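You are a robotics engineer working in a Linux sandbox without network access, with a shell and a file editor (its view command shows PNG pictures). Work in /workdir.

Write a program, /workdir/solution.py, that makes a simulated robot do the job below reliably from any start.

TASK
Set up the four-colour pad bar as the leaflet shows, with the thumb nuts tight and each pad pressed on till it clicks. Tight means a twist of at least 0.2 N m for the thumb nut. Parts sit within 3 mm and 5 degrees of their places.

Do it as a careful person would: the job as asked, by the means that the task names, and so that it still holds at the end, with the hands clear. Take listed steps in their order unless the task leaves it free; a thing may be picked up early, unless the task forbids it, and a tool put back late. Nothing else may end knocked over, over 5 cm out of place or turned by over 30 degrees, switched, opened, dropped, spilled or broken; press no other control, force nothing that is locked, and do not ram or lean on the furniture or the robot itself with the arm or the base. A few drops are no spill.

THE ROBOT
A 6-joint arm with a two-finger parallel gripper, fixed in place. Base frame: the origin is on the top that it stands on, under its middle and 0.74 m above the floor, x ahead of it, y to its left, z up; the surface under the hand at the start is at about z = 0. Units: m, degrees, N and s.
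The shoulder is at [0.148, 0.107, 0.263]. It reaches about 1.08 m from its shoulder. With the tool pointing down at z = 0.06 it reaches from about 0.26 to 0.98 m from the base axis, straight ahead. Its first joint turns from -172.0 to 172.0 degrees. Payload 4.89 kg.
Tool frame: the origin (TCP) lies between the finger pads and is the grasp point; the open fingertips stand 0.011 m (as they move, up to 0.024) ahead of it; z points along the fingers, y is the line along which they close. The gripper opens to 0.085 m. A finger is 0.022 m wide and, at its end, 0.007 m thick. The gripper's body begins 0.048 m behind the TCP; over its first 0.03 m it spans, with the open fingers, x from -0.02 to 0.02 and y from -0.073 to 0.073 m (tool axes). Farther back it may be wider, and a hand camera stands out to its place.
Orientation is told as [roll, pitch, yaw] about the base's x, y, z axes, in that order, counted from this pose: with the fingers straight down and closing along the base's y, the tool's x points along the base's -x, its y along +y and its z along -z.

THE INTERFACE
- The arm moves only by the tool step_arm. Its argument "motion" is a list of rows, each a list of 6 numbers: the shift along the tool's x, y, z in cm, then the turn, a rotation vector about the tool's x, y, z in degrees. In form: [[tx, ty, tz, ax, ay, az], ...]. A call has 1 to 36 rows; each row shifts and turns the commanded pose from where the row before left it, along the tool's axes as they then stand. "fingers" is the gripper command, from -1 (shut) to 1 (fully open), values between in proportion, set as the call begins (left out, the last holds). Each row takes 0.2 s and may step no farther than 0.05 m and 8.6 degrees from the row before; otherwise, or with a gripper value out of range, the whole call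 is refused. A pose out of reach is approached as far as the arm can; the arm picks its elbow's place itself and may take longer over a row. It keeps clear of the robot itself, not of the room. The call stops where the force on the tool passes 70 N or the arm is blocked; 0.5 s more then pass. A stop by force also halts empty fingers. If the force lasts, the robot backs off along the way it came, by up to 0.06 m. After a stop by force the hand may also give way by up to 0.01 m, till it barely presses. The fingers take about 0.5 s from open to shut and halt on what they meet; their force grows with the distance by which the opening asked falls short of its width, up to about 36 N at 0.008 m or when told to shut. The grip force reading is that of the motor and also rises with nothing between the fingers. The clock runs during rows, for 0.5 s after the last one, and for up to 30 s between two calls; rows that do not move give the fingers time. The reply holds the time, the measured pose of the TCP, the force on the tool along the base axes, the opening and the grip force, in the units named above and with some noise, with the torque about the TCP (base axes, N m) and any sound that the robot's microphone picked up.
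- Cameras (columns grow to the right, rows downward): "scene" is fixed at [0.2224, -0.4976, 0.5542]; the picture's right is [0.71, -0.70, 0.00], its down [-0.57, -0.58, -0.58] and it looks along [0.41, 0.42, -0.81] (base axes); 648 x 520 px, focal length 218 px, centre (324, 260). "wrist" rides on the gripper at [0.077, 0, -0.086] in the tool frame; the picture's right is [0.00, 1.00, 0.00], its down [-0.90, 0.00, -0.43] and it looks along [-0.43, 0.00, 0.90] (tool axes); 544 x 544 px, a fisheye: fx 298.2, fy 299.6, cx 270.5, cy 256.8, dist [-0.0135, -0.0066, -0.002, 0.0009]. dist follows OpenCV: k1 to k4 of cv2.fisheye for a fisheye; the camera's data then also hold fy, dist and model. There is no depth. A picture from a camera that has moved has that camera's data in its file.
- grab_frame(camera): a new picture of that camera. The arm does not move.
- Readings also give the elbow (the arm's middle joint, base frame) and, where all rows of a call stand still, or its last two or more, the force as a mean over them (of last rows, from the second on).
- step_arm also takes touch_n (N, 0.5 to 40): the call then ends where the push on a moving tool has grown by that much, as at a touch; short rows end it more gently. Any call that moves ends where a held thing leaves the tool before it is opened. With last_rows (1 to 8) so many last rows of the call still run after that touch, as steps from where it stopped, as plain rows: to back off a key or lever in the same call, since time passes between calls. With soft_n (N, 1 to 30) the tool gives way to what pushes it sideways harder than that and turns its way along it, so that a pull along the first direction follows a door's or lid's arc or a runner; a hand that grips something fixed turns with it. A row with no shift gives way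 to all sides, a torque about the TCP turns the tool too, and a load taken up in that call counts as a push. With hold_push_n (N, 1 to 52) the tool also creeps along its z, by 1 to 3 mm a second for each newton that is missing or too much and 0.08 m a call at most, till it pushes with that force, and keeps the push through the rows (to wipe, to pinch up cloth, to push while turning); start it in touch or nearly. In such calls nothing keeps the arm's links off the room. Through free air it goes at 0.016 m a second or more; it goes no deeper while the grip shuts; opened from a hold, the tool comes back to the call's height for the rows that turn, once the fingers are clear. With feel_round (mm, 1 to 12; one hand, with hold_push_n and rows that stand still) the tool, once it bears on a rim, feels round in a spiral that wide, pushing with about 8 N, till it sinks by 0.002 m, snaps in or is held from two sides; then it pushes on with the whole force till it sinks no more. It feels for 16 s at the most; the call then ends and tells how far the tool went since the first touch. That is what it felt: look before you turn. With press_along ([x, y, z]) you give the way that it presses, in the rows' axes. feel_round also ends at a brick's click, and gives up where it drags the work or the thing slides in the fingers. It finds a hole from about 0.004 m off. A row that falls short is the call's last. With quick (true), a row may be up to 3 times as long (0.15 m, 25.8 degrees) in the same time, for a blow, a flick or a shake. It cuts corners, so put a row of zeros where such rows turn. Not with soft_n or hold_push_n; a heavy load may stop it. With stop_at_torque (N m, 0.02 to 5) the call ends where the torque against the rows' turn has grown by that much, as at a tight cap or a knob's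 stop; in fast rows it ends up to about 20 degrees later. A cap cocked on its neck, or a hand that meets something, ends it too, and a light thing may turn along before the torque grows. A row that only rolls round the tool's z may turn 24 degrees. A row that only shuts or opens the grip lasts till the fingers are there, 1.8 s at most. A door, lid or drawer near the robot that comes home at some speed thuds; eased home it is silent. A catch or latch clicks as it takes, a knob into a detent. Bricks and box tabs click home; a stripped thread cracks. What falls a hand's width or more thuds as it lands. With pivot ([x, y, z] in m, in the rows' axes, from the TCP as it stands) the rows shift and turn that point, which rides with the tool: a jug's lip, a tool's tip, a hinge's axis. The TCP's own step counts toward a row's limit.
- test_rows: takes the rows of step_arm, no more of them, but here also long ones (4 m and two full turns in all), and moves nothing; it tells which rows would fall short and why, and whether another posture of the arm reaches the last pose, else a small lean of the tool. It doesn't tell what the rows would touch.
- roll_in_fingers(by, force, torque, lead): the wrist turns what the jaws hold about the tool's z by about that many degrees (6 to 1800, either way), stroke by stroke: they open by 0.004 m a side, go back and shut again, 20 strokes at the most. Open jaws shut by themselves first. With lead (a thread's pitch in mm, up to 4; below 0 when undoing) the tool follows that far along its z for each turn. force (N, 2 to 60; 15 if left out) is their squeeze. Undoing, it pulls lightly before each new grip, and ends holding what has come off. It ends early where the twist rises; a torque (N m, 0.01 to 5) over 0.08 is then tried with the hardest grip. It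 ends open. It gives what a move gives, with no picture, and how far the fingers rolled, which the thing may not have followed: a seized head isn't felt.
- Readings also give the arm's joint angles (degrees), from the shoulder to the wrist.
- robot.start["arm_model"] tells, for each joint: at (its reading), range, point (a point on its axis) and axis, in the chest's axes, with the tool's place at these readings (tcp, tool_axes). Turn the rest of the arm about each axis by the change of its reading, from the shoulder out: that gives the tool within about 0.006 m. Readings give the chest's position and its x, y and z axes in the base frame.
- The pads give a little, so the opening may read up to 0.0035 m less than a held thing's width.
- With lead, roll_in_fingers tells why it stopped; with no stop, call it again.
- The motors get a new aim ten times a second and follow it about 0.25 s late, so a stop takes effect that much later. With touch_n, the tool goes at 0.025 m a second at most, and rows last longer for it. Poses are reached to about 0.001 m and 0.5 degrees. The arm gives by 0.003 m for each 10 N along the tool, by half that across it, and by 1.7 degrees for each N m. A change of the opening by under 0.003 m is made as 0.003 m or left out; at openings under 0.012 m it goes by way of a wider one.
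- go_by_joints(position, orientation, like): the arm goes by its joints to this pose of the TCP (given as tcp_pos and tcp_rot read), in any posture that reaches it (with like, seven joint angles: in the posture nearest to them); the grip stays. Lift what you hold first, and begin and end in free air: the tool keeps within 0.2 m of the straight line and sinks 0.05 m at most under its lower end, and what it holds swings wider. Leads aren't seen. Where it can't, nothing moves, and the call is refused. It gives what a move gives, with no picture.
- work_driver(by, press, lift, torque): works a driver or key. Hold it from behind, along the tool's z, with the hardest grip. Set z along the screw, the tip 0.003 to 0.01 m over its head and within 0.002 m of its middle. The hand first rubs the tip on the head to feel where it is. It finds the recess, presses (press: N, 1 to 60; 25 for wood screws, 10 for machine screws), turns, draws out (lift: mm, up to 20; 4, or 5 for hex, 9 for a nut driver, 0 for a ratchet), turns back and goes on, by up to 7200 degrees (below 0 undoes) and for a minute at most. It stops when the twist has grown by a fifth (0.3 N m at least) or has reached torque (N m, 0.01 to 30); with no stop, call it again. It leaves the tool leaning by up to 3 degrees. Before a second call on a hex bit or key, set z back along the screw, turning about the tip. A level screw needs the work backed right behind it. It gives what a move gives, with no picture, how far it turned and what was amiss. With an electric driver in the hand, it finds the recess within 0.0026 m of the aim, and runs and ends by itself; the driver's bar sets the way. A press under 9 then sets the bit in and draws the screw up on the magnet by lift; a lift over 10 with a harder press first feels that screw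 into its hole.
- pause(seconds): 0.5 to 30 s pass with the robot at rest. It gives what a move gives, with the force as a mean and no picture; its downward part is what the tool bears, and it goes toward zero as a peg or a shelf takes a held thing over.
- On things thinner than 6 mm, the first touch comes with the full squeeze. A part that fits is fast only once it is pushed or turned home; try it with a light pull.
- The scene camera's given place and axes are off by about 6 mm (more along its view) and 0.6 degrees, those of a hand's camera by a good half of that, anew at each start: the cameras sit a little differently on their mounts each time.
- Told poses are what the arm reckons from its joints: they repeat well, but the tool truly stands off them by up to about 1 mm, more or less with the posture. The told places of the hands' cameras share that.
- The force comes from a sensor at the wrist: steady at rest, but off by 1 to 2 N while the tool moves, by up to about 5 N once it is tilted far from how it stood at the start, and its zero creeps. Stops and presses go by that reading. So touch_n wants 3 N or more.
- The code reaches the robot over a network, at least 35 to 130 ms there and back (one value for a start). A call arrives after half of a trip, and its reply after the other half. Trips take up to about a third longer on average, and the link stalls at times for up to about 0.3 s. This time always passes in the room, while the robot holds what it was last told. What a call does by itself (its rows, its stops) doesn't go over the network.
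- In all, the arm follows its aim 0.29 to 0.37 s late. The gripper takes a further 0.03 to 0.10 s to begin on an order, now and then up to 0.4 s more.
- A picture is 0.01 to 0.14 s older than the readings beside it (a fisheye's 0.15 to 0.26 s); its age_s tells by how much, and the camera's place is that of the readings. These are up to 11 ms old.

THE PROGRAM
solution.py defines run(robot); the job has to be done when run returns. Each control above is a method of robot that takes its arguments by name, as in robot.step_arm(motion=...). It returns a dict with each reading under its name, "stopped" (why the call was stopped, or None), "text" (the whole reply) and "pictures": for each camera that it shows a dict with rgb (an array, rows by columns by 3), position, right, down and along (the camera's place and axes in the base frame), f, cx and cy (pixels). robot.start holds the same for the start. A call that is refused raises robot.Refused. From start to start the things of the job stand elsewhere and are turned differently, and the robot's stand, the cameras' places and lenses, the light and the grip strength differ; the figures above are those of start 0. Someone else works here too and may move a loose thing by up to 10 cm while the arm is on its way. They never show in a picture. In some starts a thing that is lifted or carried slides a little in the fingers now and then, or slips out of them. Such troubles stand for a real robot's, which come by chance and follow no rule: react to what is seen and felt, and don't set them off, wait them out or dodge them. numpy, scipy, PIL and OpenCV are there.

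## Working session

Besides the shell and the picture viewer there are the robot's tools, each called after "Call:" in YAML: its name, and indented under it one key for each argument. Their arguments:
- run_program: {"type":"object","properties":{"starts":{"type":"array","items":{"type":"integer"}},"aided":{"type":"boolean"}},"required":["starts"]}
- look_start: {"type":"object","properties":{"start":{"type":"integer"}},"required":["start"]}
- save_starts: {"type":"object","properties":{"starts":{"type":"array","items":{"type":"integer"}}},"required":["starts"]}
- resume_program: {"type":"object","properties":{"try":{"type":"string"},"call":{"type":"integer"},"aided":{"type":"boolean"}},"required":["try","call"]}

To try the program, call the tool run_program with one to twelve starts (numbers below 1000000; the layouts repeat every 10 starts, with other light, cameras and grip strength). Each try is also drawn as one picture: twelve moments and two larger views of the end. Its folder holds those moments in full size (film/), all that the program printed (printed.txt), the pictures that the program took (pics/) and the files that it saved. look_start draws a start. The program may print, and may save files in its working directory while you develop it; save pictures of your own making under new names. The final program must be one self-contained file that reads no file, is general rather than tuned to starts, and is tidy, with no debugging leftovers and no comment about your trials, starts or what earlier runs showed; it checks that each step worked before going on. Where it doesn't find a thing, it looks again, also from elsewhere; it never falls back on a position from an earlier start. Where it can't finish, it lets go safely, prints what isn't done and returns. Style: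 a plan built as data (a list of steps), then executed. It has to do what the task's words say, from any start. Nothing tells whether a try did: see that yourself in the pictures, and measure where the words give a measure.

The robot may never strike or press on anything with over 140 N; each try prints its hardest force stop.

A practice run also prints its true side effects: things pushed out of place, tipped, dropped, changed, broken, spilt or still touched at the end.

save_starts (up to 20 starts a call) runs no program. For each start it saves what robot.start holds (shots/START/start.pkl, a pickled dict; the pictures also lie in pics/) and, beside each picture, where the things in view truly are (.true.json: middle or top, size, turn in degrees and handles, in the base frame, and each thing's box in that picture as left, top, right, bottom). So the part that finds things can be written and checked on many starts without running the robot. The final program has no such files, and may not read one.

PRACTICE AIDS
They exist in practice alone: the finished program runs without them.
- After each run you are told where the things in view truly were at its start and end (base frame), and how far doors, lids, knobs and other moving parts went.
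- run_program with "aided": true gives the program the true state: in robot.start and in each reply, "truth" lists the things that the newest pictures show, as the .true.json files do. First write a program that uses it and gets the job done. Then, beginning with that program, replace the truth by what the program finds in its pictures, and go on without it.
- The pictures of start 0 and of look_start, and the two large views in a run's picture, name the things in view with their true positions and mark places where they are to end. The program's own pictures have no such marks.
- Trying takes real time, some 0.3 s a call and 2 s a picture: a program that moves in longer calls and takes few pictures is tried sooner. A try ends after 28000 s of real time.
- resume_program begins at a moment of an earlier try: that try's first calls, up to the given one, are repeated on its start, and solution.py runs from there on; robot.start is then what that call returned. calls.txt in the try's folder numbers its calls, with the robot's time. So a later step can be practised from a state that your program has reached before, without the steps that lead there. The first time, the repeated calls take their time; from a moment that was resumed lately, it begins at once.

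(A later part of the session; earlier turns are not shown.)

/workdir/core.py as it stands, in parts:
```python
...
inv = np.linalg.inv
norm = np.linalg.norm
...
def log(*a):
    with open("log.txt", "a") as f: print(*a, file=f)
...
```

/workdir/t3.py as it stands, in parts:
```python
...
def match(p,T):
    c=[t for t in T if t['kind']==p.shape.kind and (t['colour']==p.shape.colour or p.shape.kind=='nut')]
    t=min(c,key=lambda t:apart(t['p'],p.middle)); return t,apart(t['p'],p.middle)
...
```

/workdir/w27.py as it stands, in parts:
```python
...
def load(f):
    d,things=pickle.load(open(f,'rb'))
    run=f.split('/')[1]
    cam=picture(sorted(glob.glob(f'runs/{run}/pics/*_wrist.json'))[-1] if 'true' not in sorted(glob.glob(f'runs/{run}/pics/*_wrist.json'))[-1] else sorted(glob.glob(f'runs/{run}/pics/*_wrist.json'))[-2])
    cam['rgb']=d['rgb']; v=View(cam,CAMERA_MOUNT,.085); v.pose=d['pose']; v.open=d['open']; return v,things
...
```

View /workdir/v/a.png

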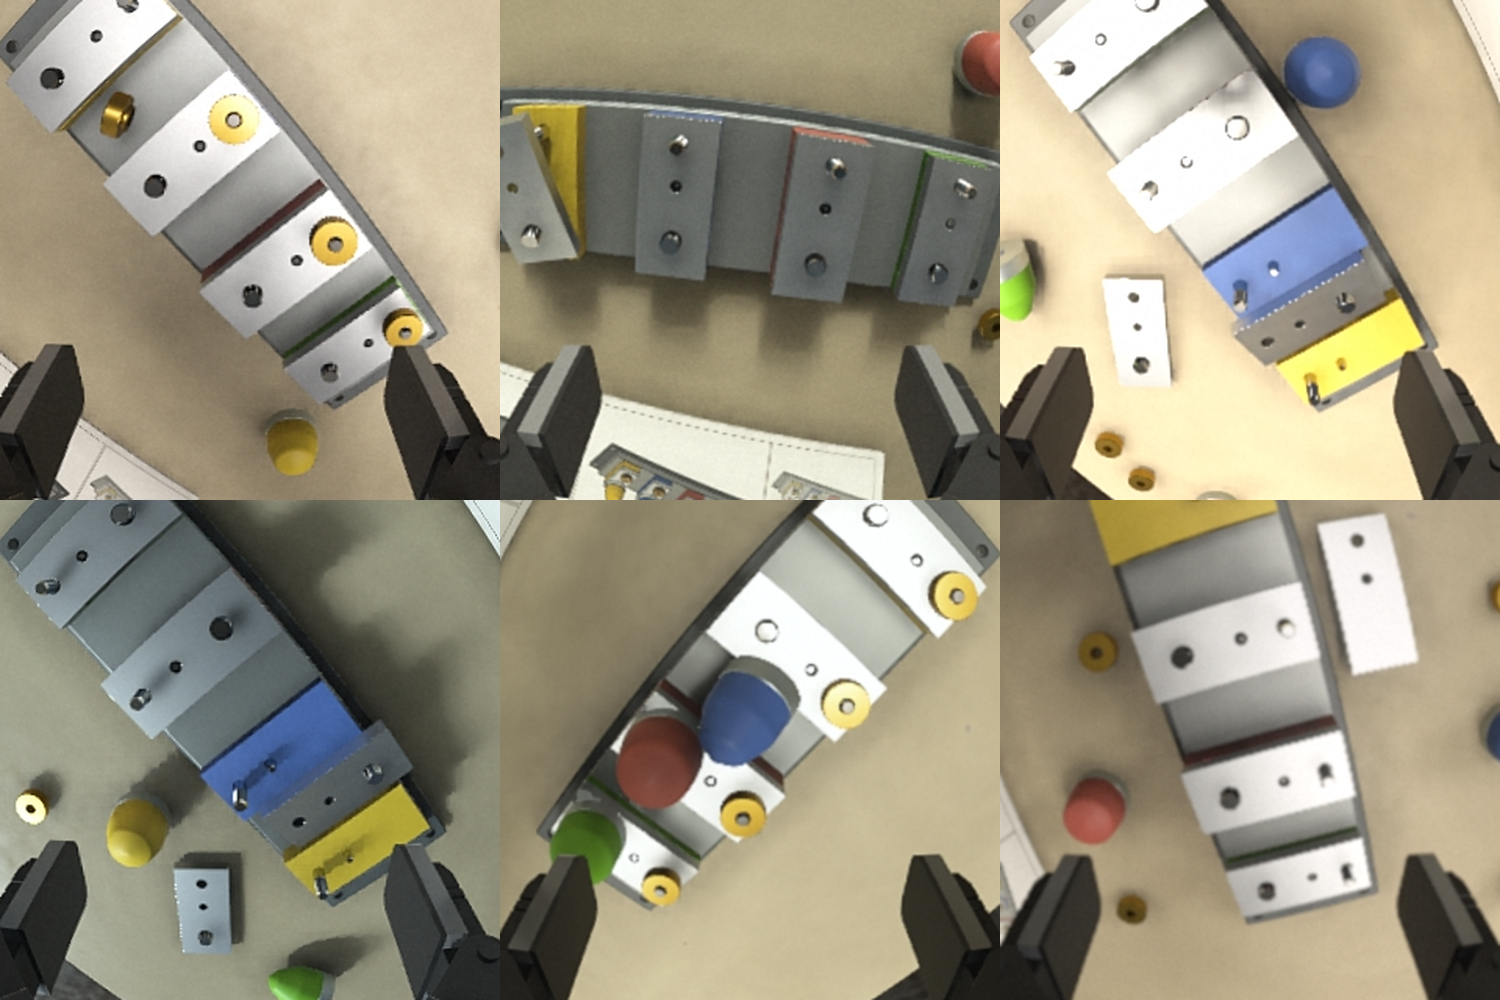

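```bash
cd /workdir && cat > w30.py <<'E'
import glob,pickle,re,numpy as np
for f in sorted(glob.glob('runs/0[23]*/log.txt')):
    run=f.split('/')[1]; st=sorted(glob.glob(f'runs/{run}/state_*.pkl'))
    if not st: continue
    d=pickle.load(open(st[0],'rb')); bar=[t[1] for t in d['fixtures'] if t[0]=='bar'][0]; step=''
    for l in open(f):
        if '==' in l: step=' '.join(l.split()[2:-1])
        m=re.match(r'    t(\d+) \[(.*?)\].*stopped in row (\d+): the held thing left',l)
        k='nat'
        if m: p=np.array(eval(m[2]))
        else:
            m=re.match(r'  \. DROPPED.*\[(.*?)\]',l)
            if not m: continue
            p=np.array([float(x) for x in m[1].split()])/1000; k='forced'
        q=(np.linalg.inv(bar)@np.r_[p,1])[:3]
        over=abs(q[0])<.185 and abs(q[1])<.065
        print(k,'OVER' if over else 'off',run,step,q.round(3))
E
python w30.py > a1.txt; awk '{print $1,$2}' a1.txt | sort | uniq -c; grep "^nat OVER" a1.txt
```

```text
     24 forced OVER
     86 forced off
      6 nat OVER
     27 nat off
nat OVER 027_start22 nut red [-0.102  0.04   0.12 ]
nat OVER 027_start31 nut yellow [0.041 0.062 0.117]
nat OVER 027_start31 nut yellow [0.048 0.062 0.118]
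nat OVER 037_start82 nut red [-0.104  0.042  0.122]
nat OVER 038_start52 holder yellow [ 0.122 -0.     0.113]
nat OVER 038_start55 red pad red [ 0.123 -0.065  0.11 ]
```

```bash
cd /workdir && cat > w31.py <<'E'
import glob,pickle,re,numpy as np
rows=[]
for f in sorted(glob.glob('runs/0[23]*/log.txt')):
    run=f.split('/')[1]; st=sorted(glob.glob(f'runs/{run}/state_*.pkl'))
    if not st: continue
    d=pickle.load(open(st[0],'rb')); bar=[t[1] for t in d['fixtures'] if t[0]=='bar'][0]; cur=None
    for l in open(f):
        m=re.match(r'    t(\d+) \[(.*?)\].*stopped in row (\d+): the held thing left',l)
        m2=re.match(r'  \. DROPPED.*\[(.*?)\]',l)
        if m or m2:
            if cur: rows.append(cur)
            p=np.array(eval(m[2])) if m else np.array([float(x) for x in m2[1].split()])/1000
            q=(np.linalg.inv(bar)@np.r_[p,1])[:3]
            cur=dict(run=run,nat=bool(m),p=p,q=q,kind=None,end=None)
        m=re.match(r'  \. any way up (.*?) \[(.*?)\] ([\d.]+) ([-\d.]+)',l)
        if m and cur and cur['end'] is None:
            cur['kind']=cur['kind'] or m[1].split()[-1]
            if float(m[4])>1.35: cur['end']=np.array([float(x) for x in m[2].split()])/1000; cur['lean']=float(m[3])
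    if cur: rows.append(cur)
for kind in ('nut','pad','holder','spacer'):
    print(kind)
    out=[]
    for r in sorted([r for r in rows if r['kind']==kind],key=lambda r:r['p'][2]):
        over=abs(r['q'][0])<.185 and abs(r['q'][1])<.065
        out.append(f"{'N' if r['nat'] else 'f'}{'B' if over else ''} z{r['p'][2]*1000:.0f} "+(f"d{np.linalg.norm((r['end']-r['p'])[:2])*1000:.0f} l{r['lean']:.0f}" if r['end'] is not None else f"LOST {r['run']} {r['q'][:2].round(2)}"))
    print(' | '.join(out))
E
python w31.py; sed -n 150,160p runs/038_start56/log.txt | cut -c1-200
```

```text
nut
N z47 d10 l0 | N z91 d77 l91 | f z99 d154 l177 | f z101 d62 l175 | N z103 d1 l1 | f z103 d0 l1 | f z103 d24 l136 | f z104 d25 l178 | N z109 d45 l176 | N z113 d158 l90 | N z113 d88 l171 | f z115 d2 l0 | NB z117 d14 l1 | NB z118 d84 l90 | N z118 d78 l89 | f z118 d38 l1 | f z119 d111 l176 | NB z120 d183 l178 | f z122 d1 l1 | NB z122 d38 l1 | fB z123 d38 l1 | f z123 d1 l1 | fB z127 d26 l89 | f z130 d126 l90 | f z131 d1 l1 | f z131 d44 l1 | f z132 d45 l0 | fB z149 d51 l116
pad
f z99 d41 l95 | f z99 d10 l95 | N z103 d0 l0 | NB z110 d34 l1 | N z111 d70 l155 | N z133 d34 l0 | N z136 d8 l0 | fB z143 LOST 038_start55 [0.04 0.02]
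holder
N z44 d1 l1 | N z44 d1 l2 | N z91 d13 l9 | N z91 d52 l0 | N z92 d70 l7 | f z100 d27 l0 | f z100 d16 l6 | f z101 d20 l1 | f z101 d33 l0 | f z106 d0 l0 | f z106 d37 l32 | N z110 d16 l1 | f z111 d33 l26 | NB z113 LOST 038_start52 [ 0.12 -0.  ] | f z116 d42 l13 | f z116 d23 l0 | f z120 d5 l1 | fB z120 d79 l27 | f z120 d1 l0 | fB z120 LOST 038_start53 [ 0.04 -0.  ] | f z120 d15 l1 | fB z120 LOST 038_start54 [ 0.04 -0.  ] | f z120 d45 l0 | f z124 d24 l0 | f z124 d39 l0 | fB z125 d77 l14 | f z125 d18 l0 | f z128 d44 l1 | fB z128 d47 l0 | fB z128 d43 l6 | fB z128 d42 l12 | f z128 d15 l0 | f z128 d44 l11 | f z128 d36 l23 | f z129 d12 l1 | fB z129 d55 l11 | f z129 d12 l0 | f z130 d17 l1 | f z130 d49 l6 | f z130 d32 l0 | f z134 d0 l0 | N z136 d27 l15 | N z136 d10 l1 | f z146 d7 l0 | f z146 d45 l9 | fB z146 d44 l0 | f z146 d35 l26 | f z146 d33 l0 | f z147 d19 l1 | f z147 d1 l0
spacer
N z46 d4 l0 | N z91 d48 l0 | f z100 d13 l0 | f z100 d47 l35 | f z100 d18 l0 | f z101 d47 l0 | f z102 d14 l1 | f z102 d14 l16 | f z102 d47 l0 | f z102 d0 l0 | N z106 d2 l0 | N z108 d2 l0 | N z111 d6 l0 | N z115 d5 l0 | f z115 d34 l0 | fB z116 d73 l19 | fB z116 d36 l6 | f z116 d1 l0 | f z116 d21 l6 | fB z116 d30 l0 | N z118 d17 l0 | f z119 d2 l0 | f z120 d42 l0 | f z121 d9 l0 | f z121 d43 l1 | f z123 d26 l0 | f z124 d8 l0 | f z124 d37 l0 | f z124 d47 l13 | f z124 d32 l0 | f z124 d24 l0 | fB z124 d22 l22 | f z125 d26 l0 | f z125 d24 l0 | fB z125 d68 l19 | fB z127 d55 l12 | f z128 d34 l0 | f z128 d24 l7 | f z128 d32 l90 | f z128 d15 l0 | fB z129 d49 l11 | f z129 d45 l0 | fB z129 d43 l0 | f z129 d62 l0 | fB z130 d79 l18 | f z140 d27 l90 | f z141 d0 l0 | fB z150 d85 l8 | N z150 d20 l0 | f z150 d41 l17 | f z150 d1 l0 | fB z151 d52 l5 | f z151 d53 l0 | f z250 d9 l0
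  . inspect [-0.11 -0.02 -0.4 ] 0.926 1.0
  . holder [-0.37  0.18] [0.   0.   0.08]
  . == nut red 1300.4
  . gripped [0.94 0.01 0.3 ] 0.916 1.0 0.024
    t1315 [0.4951, -0.2938, 0.1211] F [0.28 0.49 0.49] T [-0.02, -0.04, 0.03] gap 0.0324 0.0 {'fingers': -0.24705882352941178} heard: thud, thud
  . DROPPED nut [ 495.36 -293.84  131.33] 5 15 0.0132
  . SETBACK dropped on purpose
    t1366 [0.909, 0.1813, 0.2707] F [-0.7 -2.1  5.7] T [0.16, 0.06, 0.06] gap 0.0856 0.0 {'fingers': 1.0} stopped in row 36: the force on the tool passed its limit at 71 N (the readings are from after
  . agree [-10.38 -15.3    0.  ] [ 2.01  1.79 -0.56]
  . SETBACK stopped in row 36: the force on the tool passed its limit at 71 N (the readings are from after the stop); the commanded pose is now the measured one
  . gripped [0.86 0.06 0.12] 0.977 0.996 0.025
```

```bash
cd /workdir; ls; wc -l src/*; cat build.sh final.sh
```

```text
R.pkl
a1.txt
a2.txt
b1.py
b2.py
b3.py
b4.py
b5.py
b6.py
b7.py
bars.pkl
bars2.pkl
build.sh
cal.pkl
core.py
core_mid.py
core_old.py
core_syn.py
data.py
drops.py
dv.py
e1.py
e2.py
e3.py
e4.py
e5.py
e6.py
e7.py
ed.py
final.sh
geo.py
harness.py
lg.sh
lib0.py
log.txt
mk.py
montage.py
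pics
pr.sh
replay.py
runs
shots
sol_015.py
sol_034.py
solution.py
src
src_before_flip
src_before_wash
src_before_wrap
st.py
start0
stray.py
syn
syn_a.txt
syn_b.txt
syn_c.txt
t1.py
t2.py
t3.py
t4.py
t5.py
t6.py
t7.py
t8.py
t9.py
u1.py
u2.py
u3.py
u4.py
v
w1.py
w10.py
w11.py
w12.py
w13.py
w14.py
w15.py
w16.py
w17.py
w18.py
w19.py
w2.py
w20.py
w21.py
w22.py
w23.py
w24.py
w25.py
w26.py
w27.py
w28.py
w29.py
w3.py
w30.py
w31.py
w4.py
w5.py
w6.py
w7.py
w8.py
w9.py
x1.py
x2.py
x3.py
   92 src/a_geometry.py
  144 src/b_shapes.py
  136 src/c_view.py
  143 src/d_fit.py
  257 src/e_find.py
  193 src/f_arm.py
  237 src/g_bench.py
  396 src/h_handle.py
  164 src/i_mount.py
   35 src/x_debug.py
   59 src/z_run.py
 1856 total
#!/bin/sh
cd /workdir; cat src/[a-y]_*.py > core.py; cat core.py ${1:-src/z_run.py} > solution.py
#!/bin/sh
cd /workdir
cat src/[a-i]_*.py src/z_run.py | grep -v -E '^\s*(note|log|trace|keep_picture|dump_state)\(' | python -c "
import sys,re
print(re.sub(r'\n{4,}','\n\n\n',sys.stdin.read()).replace('\n\n# -----','\n\n\n# -----').replace('\n\n\n\n# ---','\n\n\n# ---').replace('Rotation\n\n\n# ---','Rotation\n\n# ---').rstrip())" > solution.py
python -c "import solution"
```

```bash
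cd /workdir; cat src/h_handle.py
```

```text
# ---------------------------------------------------------------- ways to take a part

Grip = namedtuple("Grip", "tool width opening frame cost")  # frame: level under the part when that is set down
FINGER_HALF, LEAST_CLEARANCE, SQUEEZE, PINCH_HEIGHT = 0.011, 0.0015, 0.012, 0.007
SLANTS = (0, 10, -10, 20, -20, 30, -28, 40, 50)
SETTLING_LEANS = (0, 14, 28, 45)  # let go at these, a part drops on to its foot
TOPPLING_LEANS = (60, 68, 75)  # a plate does so at these, too
UPSIDE_DOWN, ELBOW_ROOM = 125, 0.24


def finger_pose(frame, width, spot, floor, tilt):
    """The tool pose that pinches a spot at some height over a level frame, with the fingers just clear of a floor.

    The camera is toward the frame's x, and a tilt above zero raises it.
    """
    sine, cosine = abs(np.sin(np.radians(tilt))), np.cos(np.radians(tilt))
    inset = min((spot - floor) / (sine + cosine), FINGER_HALF)
    aside = (FINGER_HALF - inset) * min(abs(tilt) / 45, 1)
    depth = (spot - floor - (FINGER_HALF - aside) * sine) / cosine
    pinch = frame @ shift(z=spot) @ turn(x=180) @ turn(y=tilt)
    return pinch @ shift(np.sign(tilt) * aside, 0, depth - tip_reach(width))


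def strain(tool):
    """How much a pose is to be avoided for being near the end of the arm's range."""
    stand = posture(tool)
    return abs(stand.spin) / 400 + 30 * max(stand.stretch - 0.77, 0) + 20 * max(0.33 - stand.radius, 0)


def wide_and_narrow(tool, width, frame, cost):
    return [Grip(tool, width, width + 0.016, frame, cost), Grip(tool, width, width + 0.007, frame, cost + 1)]


def grips(part, tilts=(0,), slides=(0, 0.012, -0.012)):
    """The ways to take a part that stands, the best first: at some tilts and, on a plate, slid from its middle."""
    shape, found = part.shape, []
    facings, slides = ((0, 180), slides) if shape.is_plate else (range(0, 360, 15), (0,))
    is_thick = shape.is_plate and shape.height > 0.01
    floors = (NUT_COLLAR,) if shape is NUT else (0.0015, 0.0075) if is_thick else (0.0015,)
    for facing, slide, floor, tilt in product(facings, slides, floors, tilts):
        frame = part.pose @ shift(slide) @ turn(z=facing)
        tool = finger_pose(frame, shape.width, max(PINCH_HEIGHT, floor + 0.004), floor, tilt)
        if in_reach(tool):
            cost = abs(tilt) / 15 + 60 * abs(slide) + 200 * floor + 0.5 * (shape.is_plate and facing > 0) + strain(tool)
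            found += wide_and_narrow(tool, shape.width, part.pose, cost)
    return sorted(found, key=lambda grip: grip.cost)


def hinge(part):
    """The level line about which a part leans."""
    return toward(heading(part.pose[:, 2]) - 90)


def pinches(part):
    """Frames on a part whose y is a fairly level line for the fingers to close on, each with the part's width there."""
    shape, pose = part.shape, part.pose
    if shape.is_plate:
        lines = [((x, 0, z), pose[:3, axis], width) for x in (0, 0.02, -0.02)
                 for axis, z, width in ((1, PINCH_HEIGHT, shape.width), (2, shape.height / 2, shape.height))]
    else:
        spot = (0, 0, 0.005 if lean(pose) > UPSIDE_DOWN else PINCH_HEIGHT)
        lines = [(spot, apply(turn(*pose[:3, 2] * angle), hinge(part)), shape.width) for angle in range(-90, 90, 30)]
        lines.append((shape.middle, pose[:3, 2], shape.height))
    return [(frame_at(apply(pose, spot), side * line, -UP), width)
            for spot, line, width in lines for side in (1, -1) if abs(line[2]) < 0.45]


def tipping_grips(part, leans):
    """The ways to take a part that does not stand and to set it down at one of some leans, the best first."""
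    tables, found = [], []
    for rank, angle in enumerate(leans):
        table = frame_at(part.middle, hinge(part), apply(turn(*hinge(part) * angle), part.pose[:3, 2]))
        tables.append((table @ shift(z=lowest(inv(table), part.corners)), rank ** 2 / 2))
    tilts, asides, depths = range(-56, 57, 7), (0, 0.0065, -0.0065), (0.009, 0.004)
    for (pinch, width), tilt, aside, depth in product(pinches(part), tilts, asides, depths):
        tool = pinch @ turn(y=tilt) @ shift(aside, 0, depth - tip_reach(width))
        fingers, rest, _ = hand_model(round(1000 * width) + 12)
        if lowest(tool, fingers) > 0.001 and in_reach(tool):
            cost = abs(tilt) / 30 + 50 * abs(aside) - 60 * depth + strain(tool)
            cost += 3 * abs(pinch[2, 1]) + 30 * apart(pinch[:3, 3], part.middle)
            for table, extra in tables:
                final = inv(table) @ tool
                if final[2, 2] < -0.45 and lowest(final, fingers) > 0.001 and lowest(final, rest) > 0.012:
                    found += wide_and_narrow(tool, width, table, cost + extra + 1 + final[2, 2])
                    break
    return sorted(found, key=lambda grip: grip.cost)


def righting_grips(part):
    """The grips that stand a part up or, if it is round and upside down, lay it on its side."""
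    if lean(part.pose) < UPSIDE_DOWN:
        return tipping_grips(part, SETTLING_LEANS)
    return tipping_grips(part, TOPPLING_LEANS if part.shape.is_plate else (90, 100))


def presses(plate_part):
    """The ways to set the shut fingertips on the middle of a plate, the best first: aslant, with the arm not folded."""
    top = apply(plate_part.pose, [0, 0, plate_part.shape.height])
    found = []
    for bearing, tilt, spin in product(range(0, 360, 20), (15, 25, 35, 45, 55, 62), (90, -90)):
        tool = turn(z=heading(top - SHOULDER) + bearing) @ turn(y=-tilt) @ turn(z=spin) @ turn(x=180)
        tips = apply(tool, hand_model(0)[0])
        tool = placed(tool, top - tips[tips[:, 2] < tips[:, 2].min() + 1e-4].mean(0))
        if in_reach(tool):
            cost = tilt / 15 + strain(tool) + 40 * max(0.42 - posture(tool).radius, 0)
            found.append(Grip(tool, 0.0, 0.0, plate_part.pose, cost))
    return sorted(found, key=lambda grip: grip.cost)


def clear_grips(part, candidates, things):
    """Those grips that keep clear of other things; those with room and an open view of the part are moved forward."""
    waiting = []
    for grip in candidates:
        while waiting and waiting[0].cost <= grip.cost:
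            yield waiting.pop(0)
        room = clearance(grip.tool, grip.opening, things)
        if room > LEAST_CLEARANCE:
            unseen = hidden(apply(grip.tool, CAMERA_MOUNT[:3, 3]), part.corners, things).mean()
            waiting.append(grip._replace(cost=grip.cost + 300 * max(0.008 - room, 0) + 5 * unseen))
            waiting.sort(key=lambda other: other.cost)
    yield from waiting


def hover(tool, part):
    return raised(tool, part.corners[:, 2].max() + 0.035)


def room_around(part, things):
    """How near a part comes to other things."""
    skin = apply(part.pose, part.shape.skin)
    return min([0.05] + [thing.distance(skin) for thing in things
                         if apart(thing.middle, part.middle) < thing.shape.radius + part.shape.radius + 0.05])


def at_rest(part):
    """A part as it settles when it is let go on the table."""
    if lean(part.pose) < max(TOPPLING_LEANS if part.shape.is_plate else SETTLING_LEANS) + 5:
        pivot = shift(*part.corners[part.corners[:, 2].argmin()])
        return Thing(part.shape, pivot @ turn(*hinge(part) * lean(part.pose)) @ inv(pivot) @ part.pose).upright()
    return Thing(part.shape, raised(part.pose, -part.corners[:, 2].min()))


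def is_handy(part, things):
    """Whether there is ample room to take a part from straight above or, if it does not stand, to right it."""
    candidates = grips(part, slides=(0,)) if part.stands else righting_grips(part)[:4]
    return any(strain(grip.tool) < 0.38 and clearance(grip.tool, grip.opening, things) > 0.008 for grip in candidates)


def awkwardness(part):
    return abs(apart(part.middle, SHOULDER) - 0.58)


# ---------------------------------------------------------------- taking and moving parts

class Handler:
    """Picks, carries and sets down loose parts."""

    def __init__(self, arm, bench):
        self.arm, self.bench = arm, bench
        self.load = None  # the held part, in the tool's frame
        self.width = None  # its width between the fingers
        self.footings = None  # frames, in the load's own, to lay on the table: as is meant, and as it lay before
        self.sighted = None  # where the picture taken at the grip put it, and how well it fitted
        self.spoilt = []  # tool poses that the arm has set out for in vain

    def feasible(self, part, candidates):
        """Those grips that are clear and that the arm can get to, the best first."""
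        fresh = [grip for grip in candidates if all(differ(grip.tool, tool, 0.005, 8) for tool in self.spoilt)]
        tried = []
        for grip in clear_grips(part, fresh, self.bench.things(part)):
            if all(differ(grip.tool, tool, 0.03, 8) for tool in tried):
                tried.append(grip.tool)
                if self.bench.route(hover(grip.tool, part), None, grip.opening, [grip.tool]):
                    yield grip

    def choose(self, part, candidates):
        return next(self.feasible(part, candidates), None)

    def approach(self, part, grip):
        """Looks at a part from just above and gives the tool's pose for the grip, as the part now lies."""
        bench, on_part, tool = self.bench, inv(part.pose) @ grip.tool, grip.tool
        for _ in range(3):
            aim = tool
            self.spoilt.append(aim)
            bench.travel(hover(aim, part), opening=grip.opening)
            self.spoilt.pop()
            view = bench.view()
            bench.update(view, part)
            if not bench.confirm(view, part):
                keep_picture(view, [part], "gone")
                bench.doubt(part)
            elif part.shape.is_plate:
                part.pose = right_way_round([view], part).pose
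            keep_picture(view, [part], "look")
            tool = part.pose @ on_part
            if part not in bench.loose or norm(turn_between(aim, tool)) > 30:
                raise Setback(f"the {part.shape.name} does not lie as it was thought to")
            if clearance(tool, grip.opening, bench.things(part)) < LEAST_CLEARANCE / 3 or not in_reach(tool):
                raise Setback(f"the way to the {part.shape.name} is not clear")
            if not differ(tool, aim, 0.008, 10):
                break
        return tool

    def pick(self, part, grip):
        """Takes a part, measures how it sits in the fingers and lifts it a little."""
        arm, bench, shape = self.arm, self.bench, part.shape
        self.width, self.footings = grip.width, inv(part.pose) @ [grip.frame, shift(*part.middle[:2])]
        tool = self.approach(part, grip)
        height = part.corners[:, 2].max() + 0.008
        arm.go(raised(tool, height))
        if arm.feel_down(height, 5) > 0.002:
            self.spoilt.append(tool)
            bench.doubt(part)
            raise Setback(f"the fingers met something on the way to the {shape.name}")
        arm.fingers(grip.width - SQUEEZE)
        view = bench.view()
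        seen, support = bench.refit(view, part)
        keep_picture(view, [seen], "grip")
        note("gripped", (inv(view.tool) @ seen.pose - inv(tool) @ part.pose)[:3, 3] * 1000, support, likeness(view, seen, view.open), arm.gap)
        if not self.holds(shape) or part.stands and support < 0.45:
            arm.fingers(grip.opening)
            bench.doubt(part)
            raise Setback(f"the fingers did not shut on the {shape.name} as they should")
        bench.loose.remove(part)
        self.load = Thing(shape, inv(view.tool) @ (seen if part.stands else part).pose)
        self.sighted = self.sight(view, self.load.pose)
        arm.go(raised(arm.pose, 0.02))

    def holds(self, shape):
        return -(0.009 if shape.kind == "pad" else 0.0045) < self.arm.gap - self.width < 0.002

    def sight(self, view, guess, sideways=0.0):
        """The pose in the tool's frame, near a guess, that fits a picture of the held part best, and how well.

        A part slides downward and turns about the line on which the fingers close; seldom does it go sideways.
        """
        shape = self.load.shape
        freedom = (sideways, 0.0003, 0.005, 0, 0.5 if shape is NUT else 5, 0)
        seen, support = fit([view], Thing(shape, view.tool @ guess), (5, 3, 2, 2), freedom=freedom, axes=view.tool)
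        return inv(view.tool) @ seen.pose, support

    def check_load(self):
        """Measures how far the held part has slid in the fingers and takes that into account; tells whether it has."""
        load, (before, support_before) = self.load, self.sighted
        if not self.holds(load.shape):
            raise Setback(f"the {load.shape.name} has slipped out")
        view = self.bench.view()
        pose, support = self.sight(view, before)
        if support < 0.85 * support_before:
            slides = product((0, 0.004, 0.008, 0.013, 0.018), (0, -7, 7))
            fits = [self.sight(view, nudge(before, (0, 0, z, 0, pitch, 0))) for z, pitch in slides]
            pose, support = best_fit([(pose, support + 0.05), *fits])
            pose, support = best_fit([(pose, support + 0.1), self.sight(view, pose, 0.005)])
        keep_picture(view, [Thing(load.shape, view.tool @ pose)], "hand")
        note("in hand", (pose - before)[:3, 3] * 1000, turn_between(before, pose), support, support_before, self.arm.gap)
        slid = differ(pose, before, 0.001, 1.0) and support > 0.6 * support_before
        if slid:
            note("SLID")
            load.pose, self.sighted = pose @ inv(before) @ load.pose, (pose, support_before)
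        return slid

    def release(self):
        """Opens the fingers a little; gives the part as it was left."""
        part = Thing(self.load.shape, self.arm.pose @ self.load.pose)
        self.load = None
        self.arm.fingers(self.width + 0.012)
        return part

    def free_spots(self, shun):
        """Roomy places on the table that the arm reaches with ease: well apart, near the hand, far from some parts."""
        def trouble(spot):
            crowding = sum(max(ELBOW_ROOM + 0.05 - apart(spot, part.middle), 0) for part in shun)
            return apart(spot, self.arm.pose[:3, 3]) + 10 * crowding

        bench, given = self.bench, []
        spots = bench.places[::4, ::4].reshape(-1, 3)
        spots = spots[abs(norm((spots - SHOULDER)[:, :2], axis=1) - 0.6) < 0.2]
        spots = spots[bench.inside_table(spots).ravel() > 0.07]
        for room, spot in product((0.07, 0.052), sorted(spots, key=trouble)):
            if all(apart(spot, other) > 0.05 for other in given):
                if min(thing.distance([spot + 0.003 * UP], 0.1) for thing in bench.things()) > room:
                    given.append(spot)
                    yield spot

    def restings(self, shun):
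        """Tool poses that set the load on a free spot: as is meant and handy or, failing that, as it lay before."""
        bench, load = self.bench, self.load
        for footing, choosy in zip(self.footings, (True, False)):
            for spot in islice(self.free_spots(shun), 20):
                tools = (shift(*spot) @ turn(z=angle) @ inv(load.pose @ footing) for angle in range(0, 360, 20))
                clear = (tool for tool in sorted(filter(in_reach, tools), key=strain)
                         if clearance(tool, self.width + 0.012, bench.things(), load) > (0.008 if choosy else 0.001)
                         and (not choosy or is_handy(at_rest(Thing(load.shape, tool @ load.pose)), bench.things())))
                reached = (tool for tool in islice(clear, 3) if bench.route(raised(tool, 0.065), load, beyond=[tool]))
                yield from islice(reached, 1)

    def set_down(self, shun=()):
        """Puts the load on a free spot of the table."""
        arm, bench = self.arm, self.bench
        for tool in islice(self.restings(shun), 3):
            bench.travel(raised(tool, 0.065), self.load)
            if 0.001 < arm.feel_down(0.075, 4) < 0.04:
                part = at_rest(self.release())
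                arm.go(raised(arm.pose, np.ptp(part.corners[:, 2]) + 0.035))
                return bench.add(part)
            arm.go(raised(tool, 0.065))
        raise Setback(f"there is no room to put the {self.load.shape.name} down")

    def relocate(self, part, shun=()):
        """Carries a part to a free spot, righting it on the way if possible; tells whether there was a way."""
        if part.stands:
            grip = self.choose(part, grips(part, SLANTS, (0, 0.012, -0.012, 0.024, -0.024)))
        else:
            grip = self.choose(part, righting_grips(part)) or self.choose(part, tipping_grips(part, [lean(part.pose)]))
        if not grip:
            return False
        note("RELOCATE", part.shape.name, part.middle, "lean", lean(part.pose), "to", lean(inv(grip.frame) @ part.pose), "tilt", lean(grip.tool), grip.cost)
        self.pick(part, grip)
        self.set_down(shun)
        return True

    def drag_ways(self, part):
        """Straight ways over the table on which a plate gets to where it is easy to grip, the best first.

        The arm is sure to be free toward the bar, so a way that ends in that quarter is worth some more length.
        """
        bench, things, ways = self.bench, self.bench.things(part), []
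        room, inside = room_around(part, things), min(bench.inside_table(part.middle) - 0.005, 0.06)
        for angle in range(0, 360, 15):
            for length in np.arange(0.01, 0.32, 0.01):
                moved = Thing(part.shape, shift(*toward(angle) * length) @ part.pose)
                if room_around(moved, things) < min(room - 0.0003, 0.008) or bench.inside_table(moved.middle) < inside:
                    break
                if awkwardness(moved) < 0.27 and is_handy(moved.upright(), things):
                    bearing = wrap(heading(moved.middle - SHOULDER) - heading(bench.bar.middle - SHOULDER))
                    aside = max(abs(bearing) - 25, 0)
                    ways.append((length + 0.02 * aside, toward(angle) * length))
                    if not aside:
                        break
        return [move for _, move in sorted(ways, key=lambda pair: pair[0])]

    def plan_drag(self, part):
        """A way to press on a plate and a move that suit each other, or None."""
        bench, things, moves = self.bench, self.bench.things(part), self.drag_ways(part)[:12]
        for press in islice(self.feasible(part, presses(part)), 20 if moves else 0):
            for move in moves:
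                path = [shift(*move * share) @ press.tool for share in np.linspace(0.2, 1, 5)]
                if all(in_reach(tool) and clearance(tool, 0, things) > 0.004 for tool in path):
                    if bench.route(hover(press.tool, part), beyond=[press.tool, path[-1], raised(path[-1], 0.05)]):
                        return press, move
        return None

    def drag(self, part):
        """Draws a plate over the table under the fingertips; tells whether there was a way."""
        arm, plan = self.arm, self.plan_drag(part)
        if not plan:
            return False
        press, move = plan
        note("DRAG", part.shape.name, part.middle, move, "tilt", lean(press.tool))
        arm.go(raised(self.approach(part, press), 0.015))
        if abs(arm.feel_down(0.025, 4) - 0.01) > 0.005:
            raise Setback(f"the fingertips did not come to rest on the {part.shape.name}")
        start = arm.pose
        arm.press(8, [start] * 3 + way(start, shift(*move) @ start, 0.012))
        part.pose = shift(*(arm.pose - start)[:2, 3]) @ part.pose
        arm.go(raised(arm.pose, 0.05))
        return True

    def bring_in(self, part):
        """Gets a part a step nearer to where it can be gripped from straight above; tells whether there was a way."""
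        return self.relocate(part) or part.shape.is_plate and self.drag(part)

    def make_room(self, part):
        """Carries off a neighbour that hems a part in, those toward the arm first; tells whether there was a way."""
        before = part.middle + 0.06 * toward(heading(SHOULDER - part.middle))
        others = sorted(self.bench.loose, key=lambda other: apart(other.middle, before))
        return any(self.relocate(other, [part]) for other in others
                   if other is not part and apart(other.middle, part.middle) < ELBOW_ROOM)

    def obtain(self, shape, suits):
        """Takes a part of some shape from straight above, in a grip that suits."""
        bench = self.bench
        for _ in range(6):
            parts = sorted(bench.parts(shape), key=awkwardness)
            choices = [(self.choose(part, [grip for grip in grips(part) if suits(part, grip)]), part)
                       for part in parts if part.stands]
            choices = [choice for choice in choices if choice[0]]
            if choices:
                grip, part = min(choices, key=lambda choice: choice[0].cost + apart(choice[1].middle, bench.bar.middle))
                return self.pick(part, grip)
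            if not any(map(self.bring_in, parts)) and not self.make_room(parts[0]):
                bench.doubt(parts[0])
                break
        raise Setback(f"there is no way to grip the {shape.name}")
```

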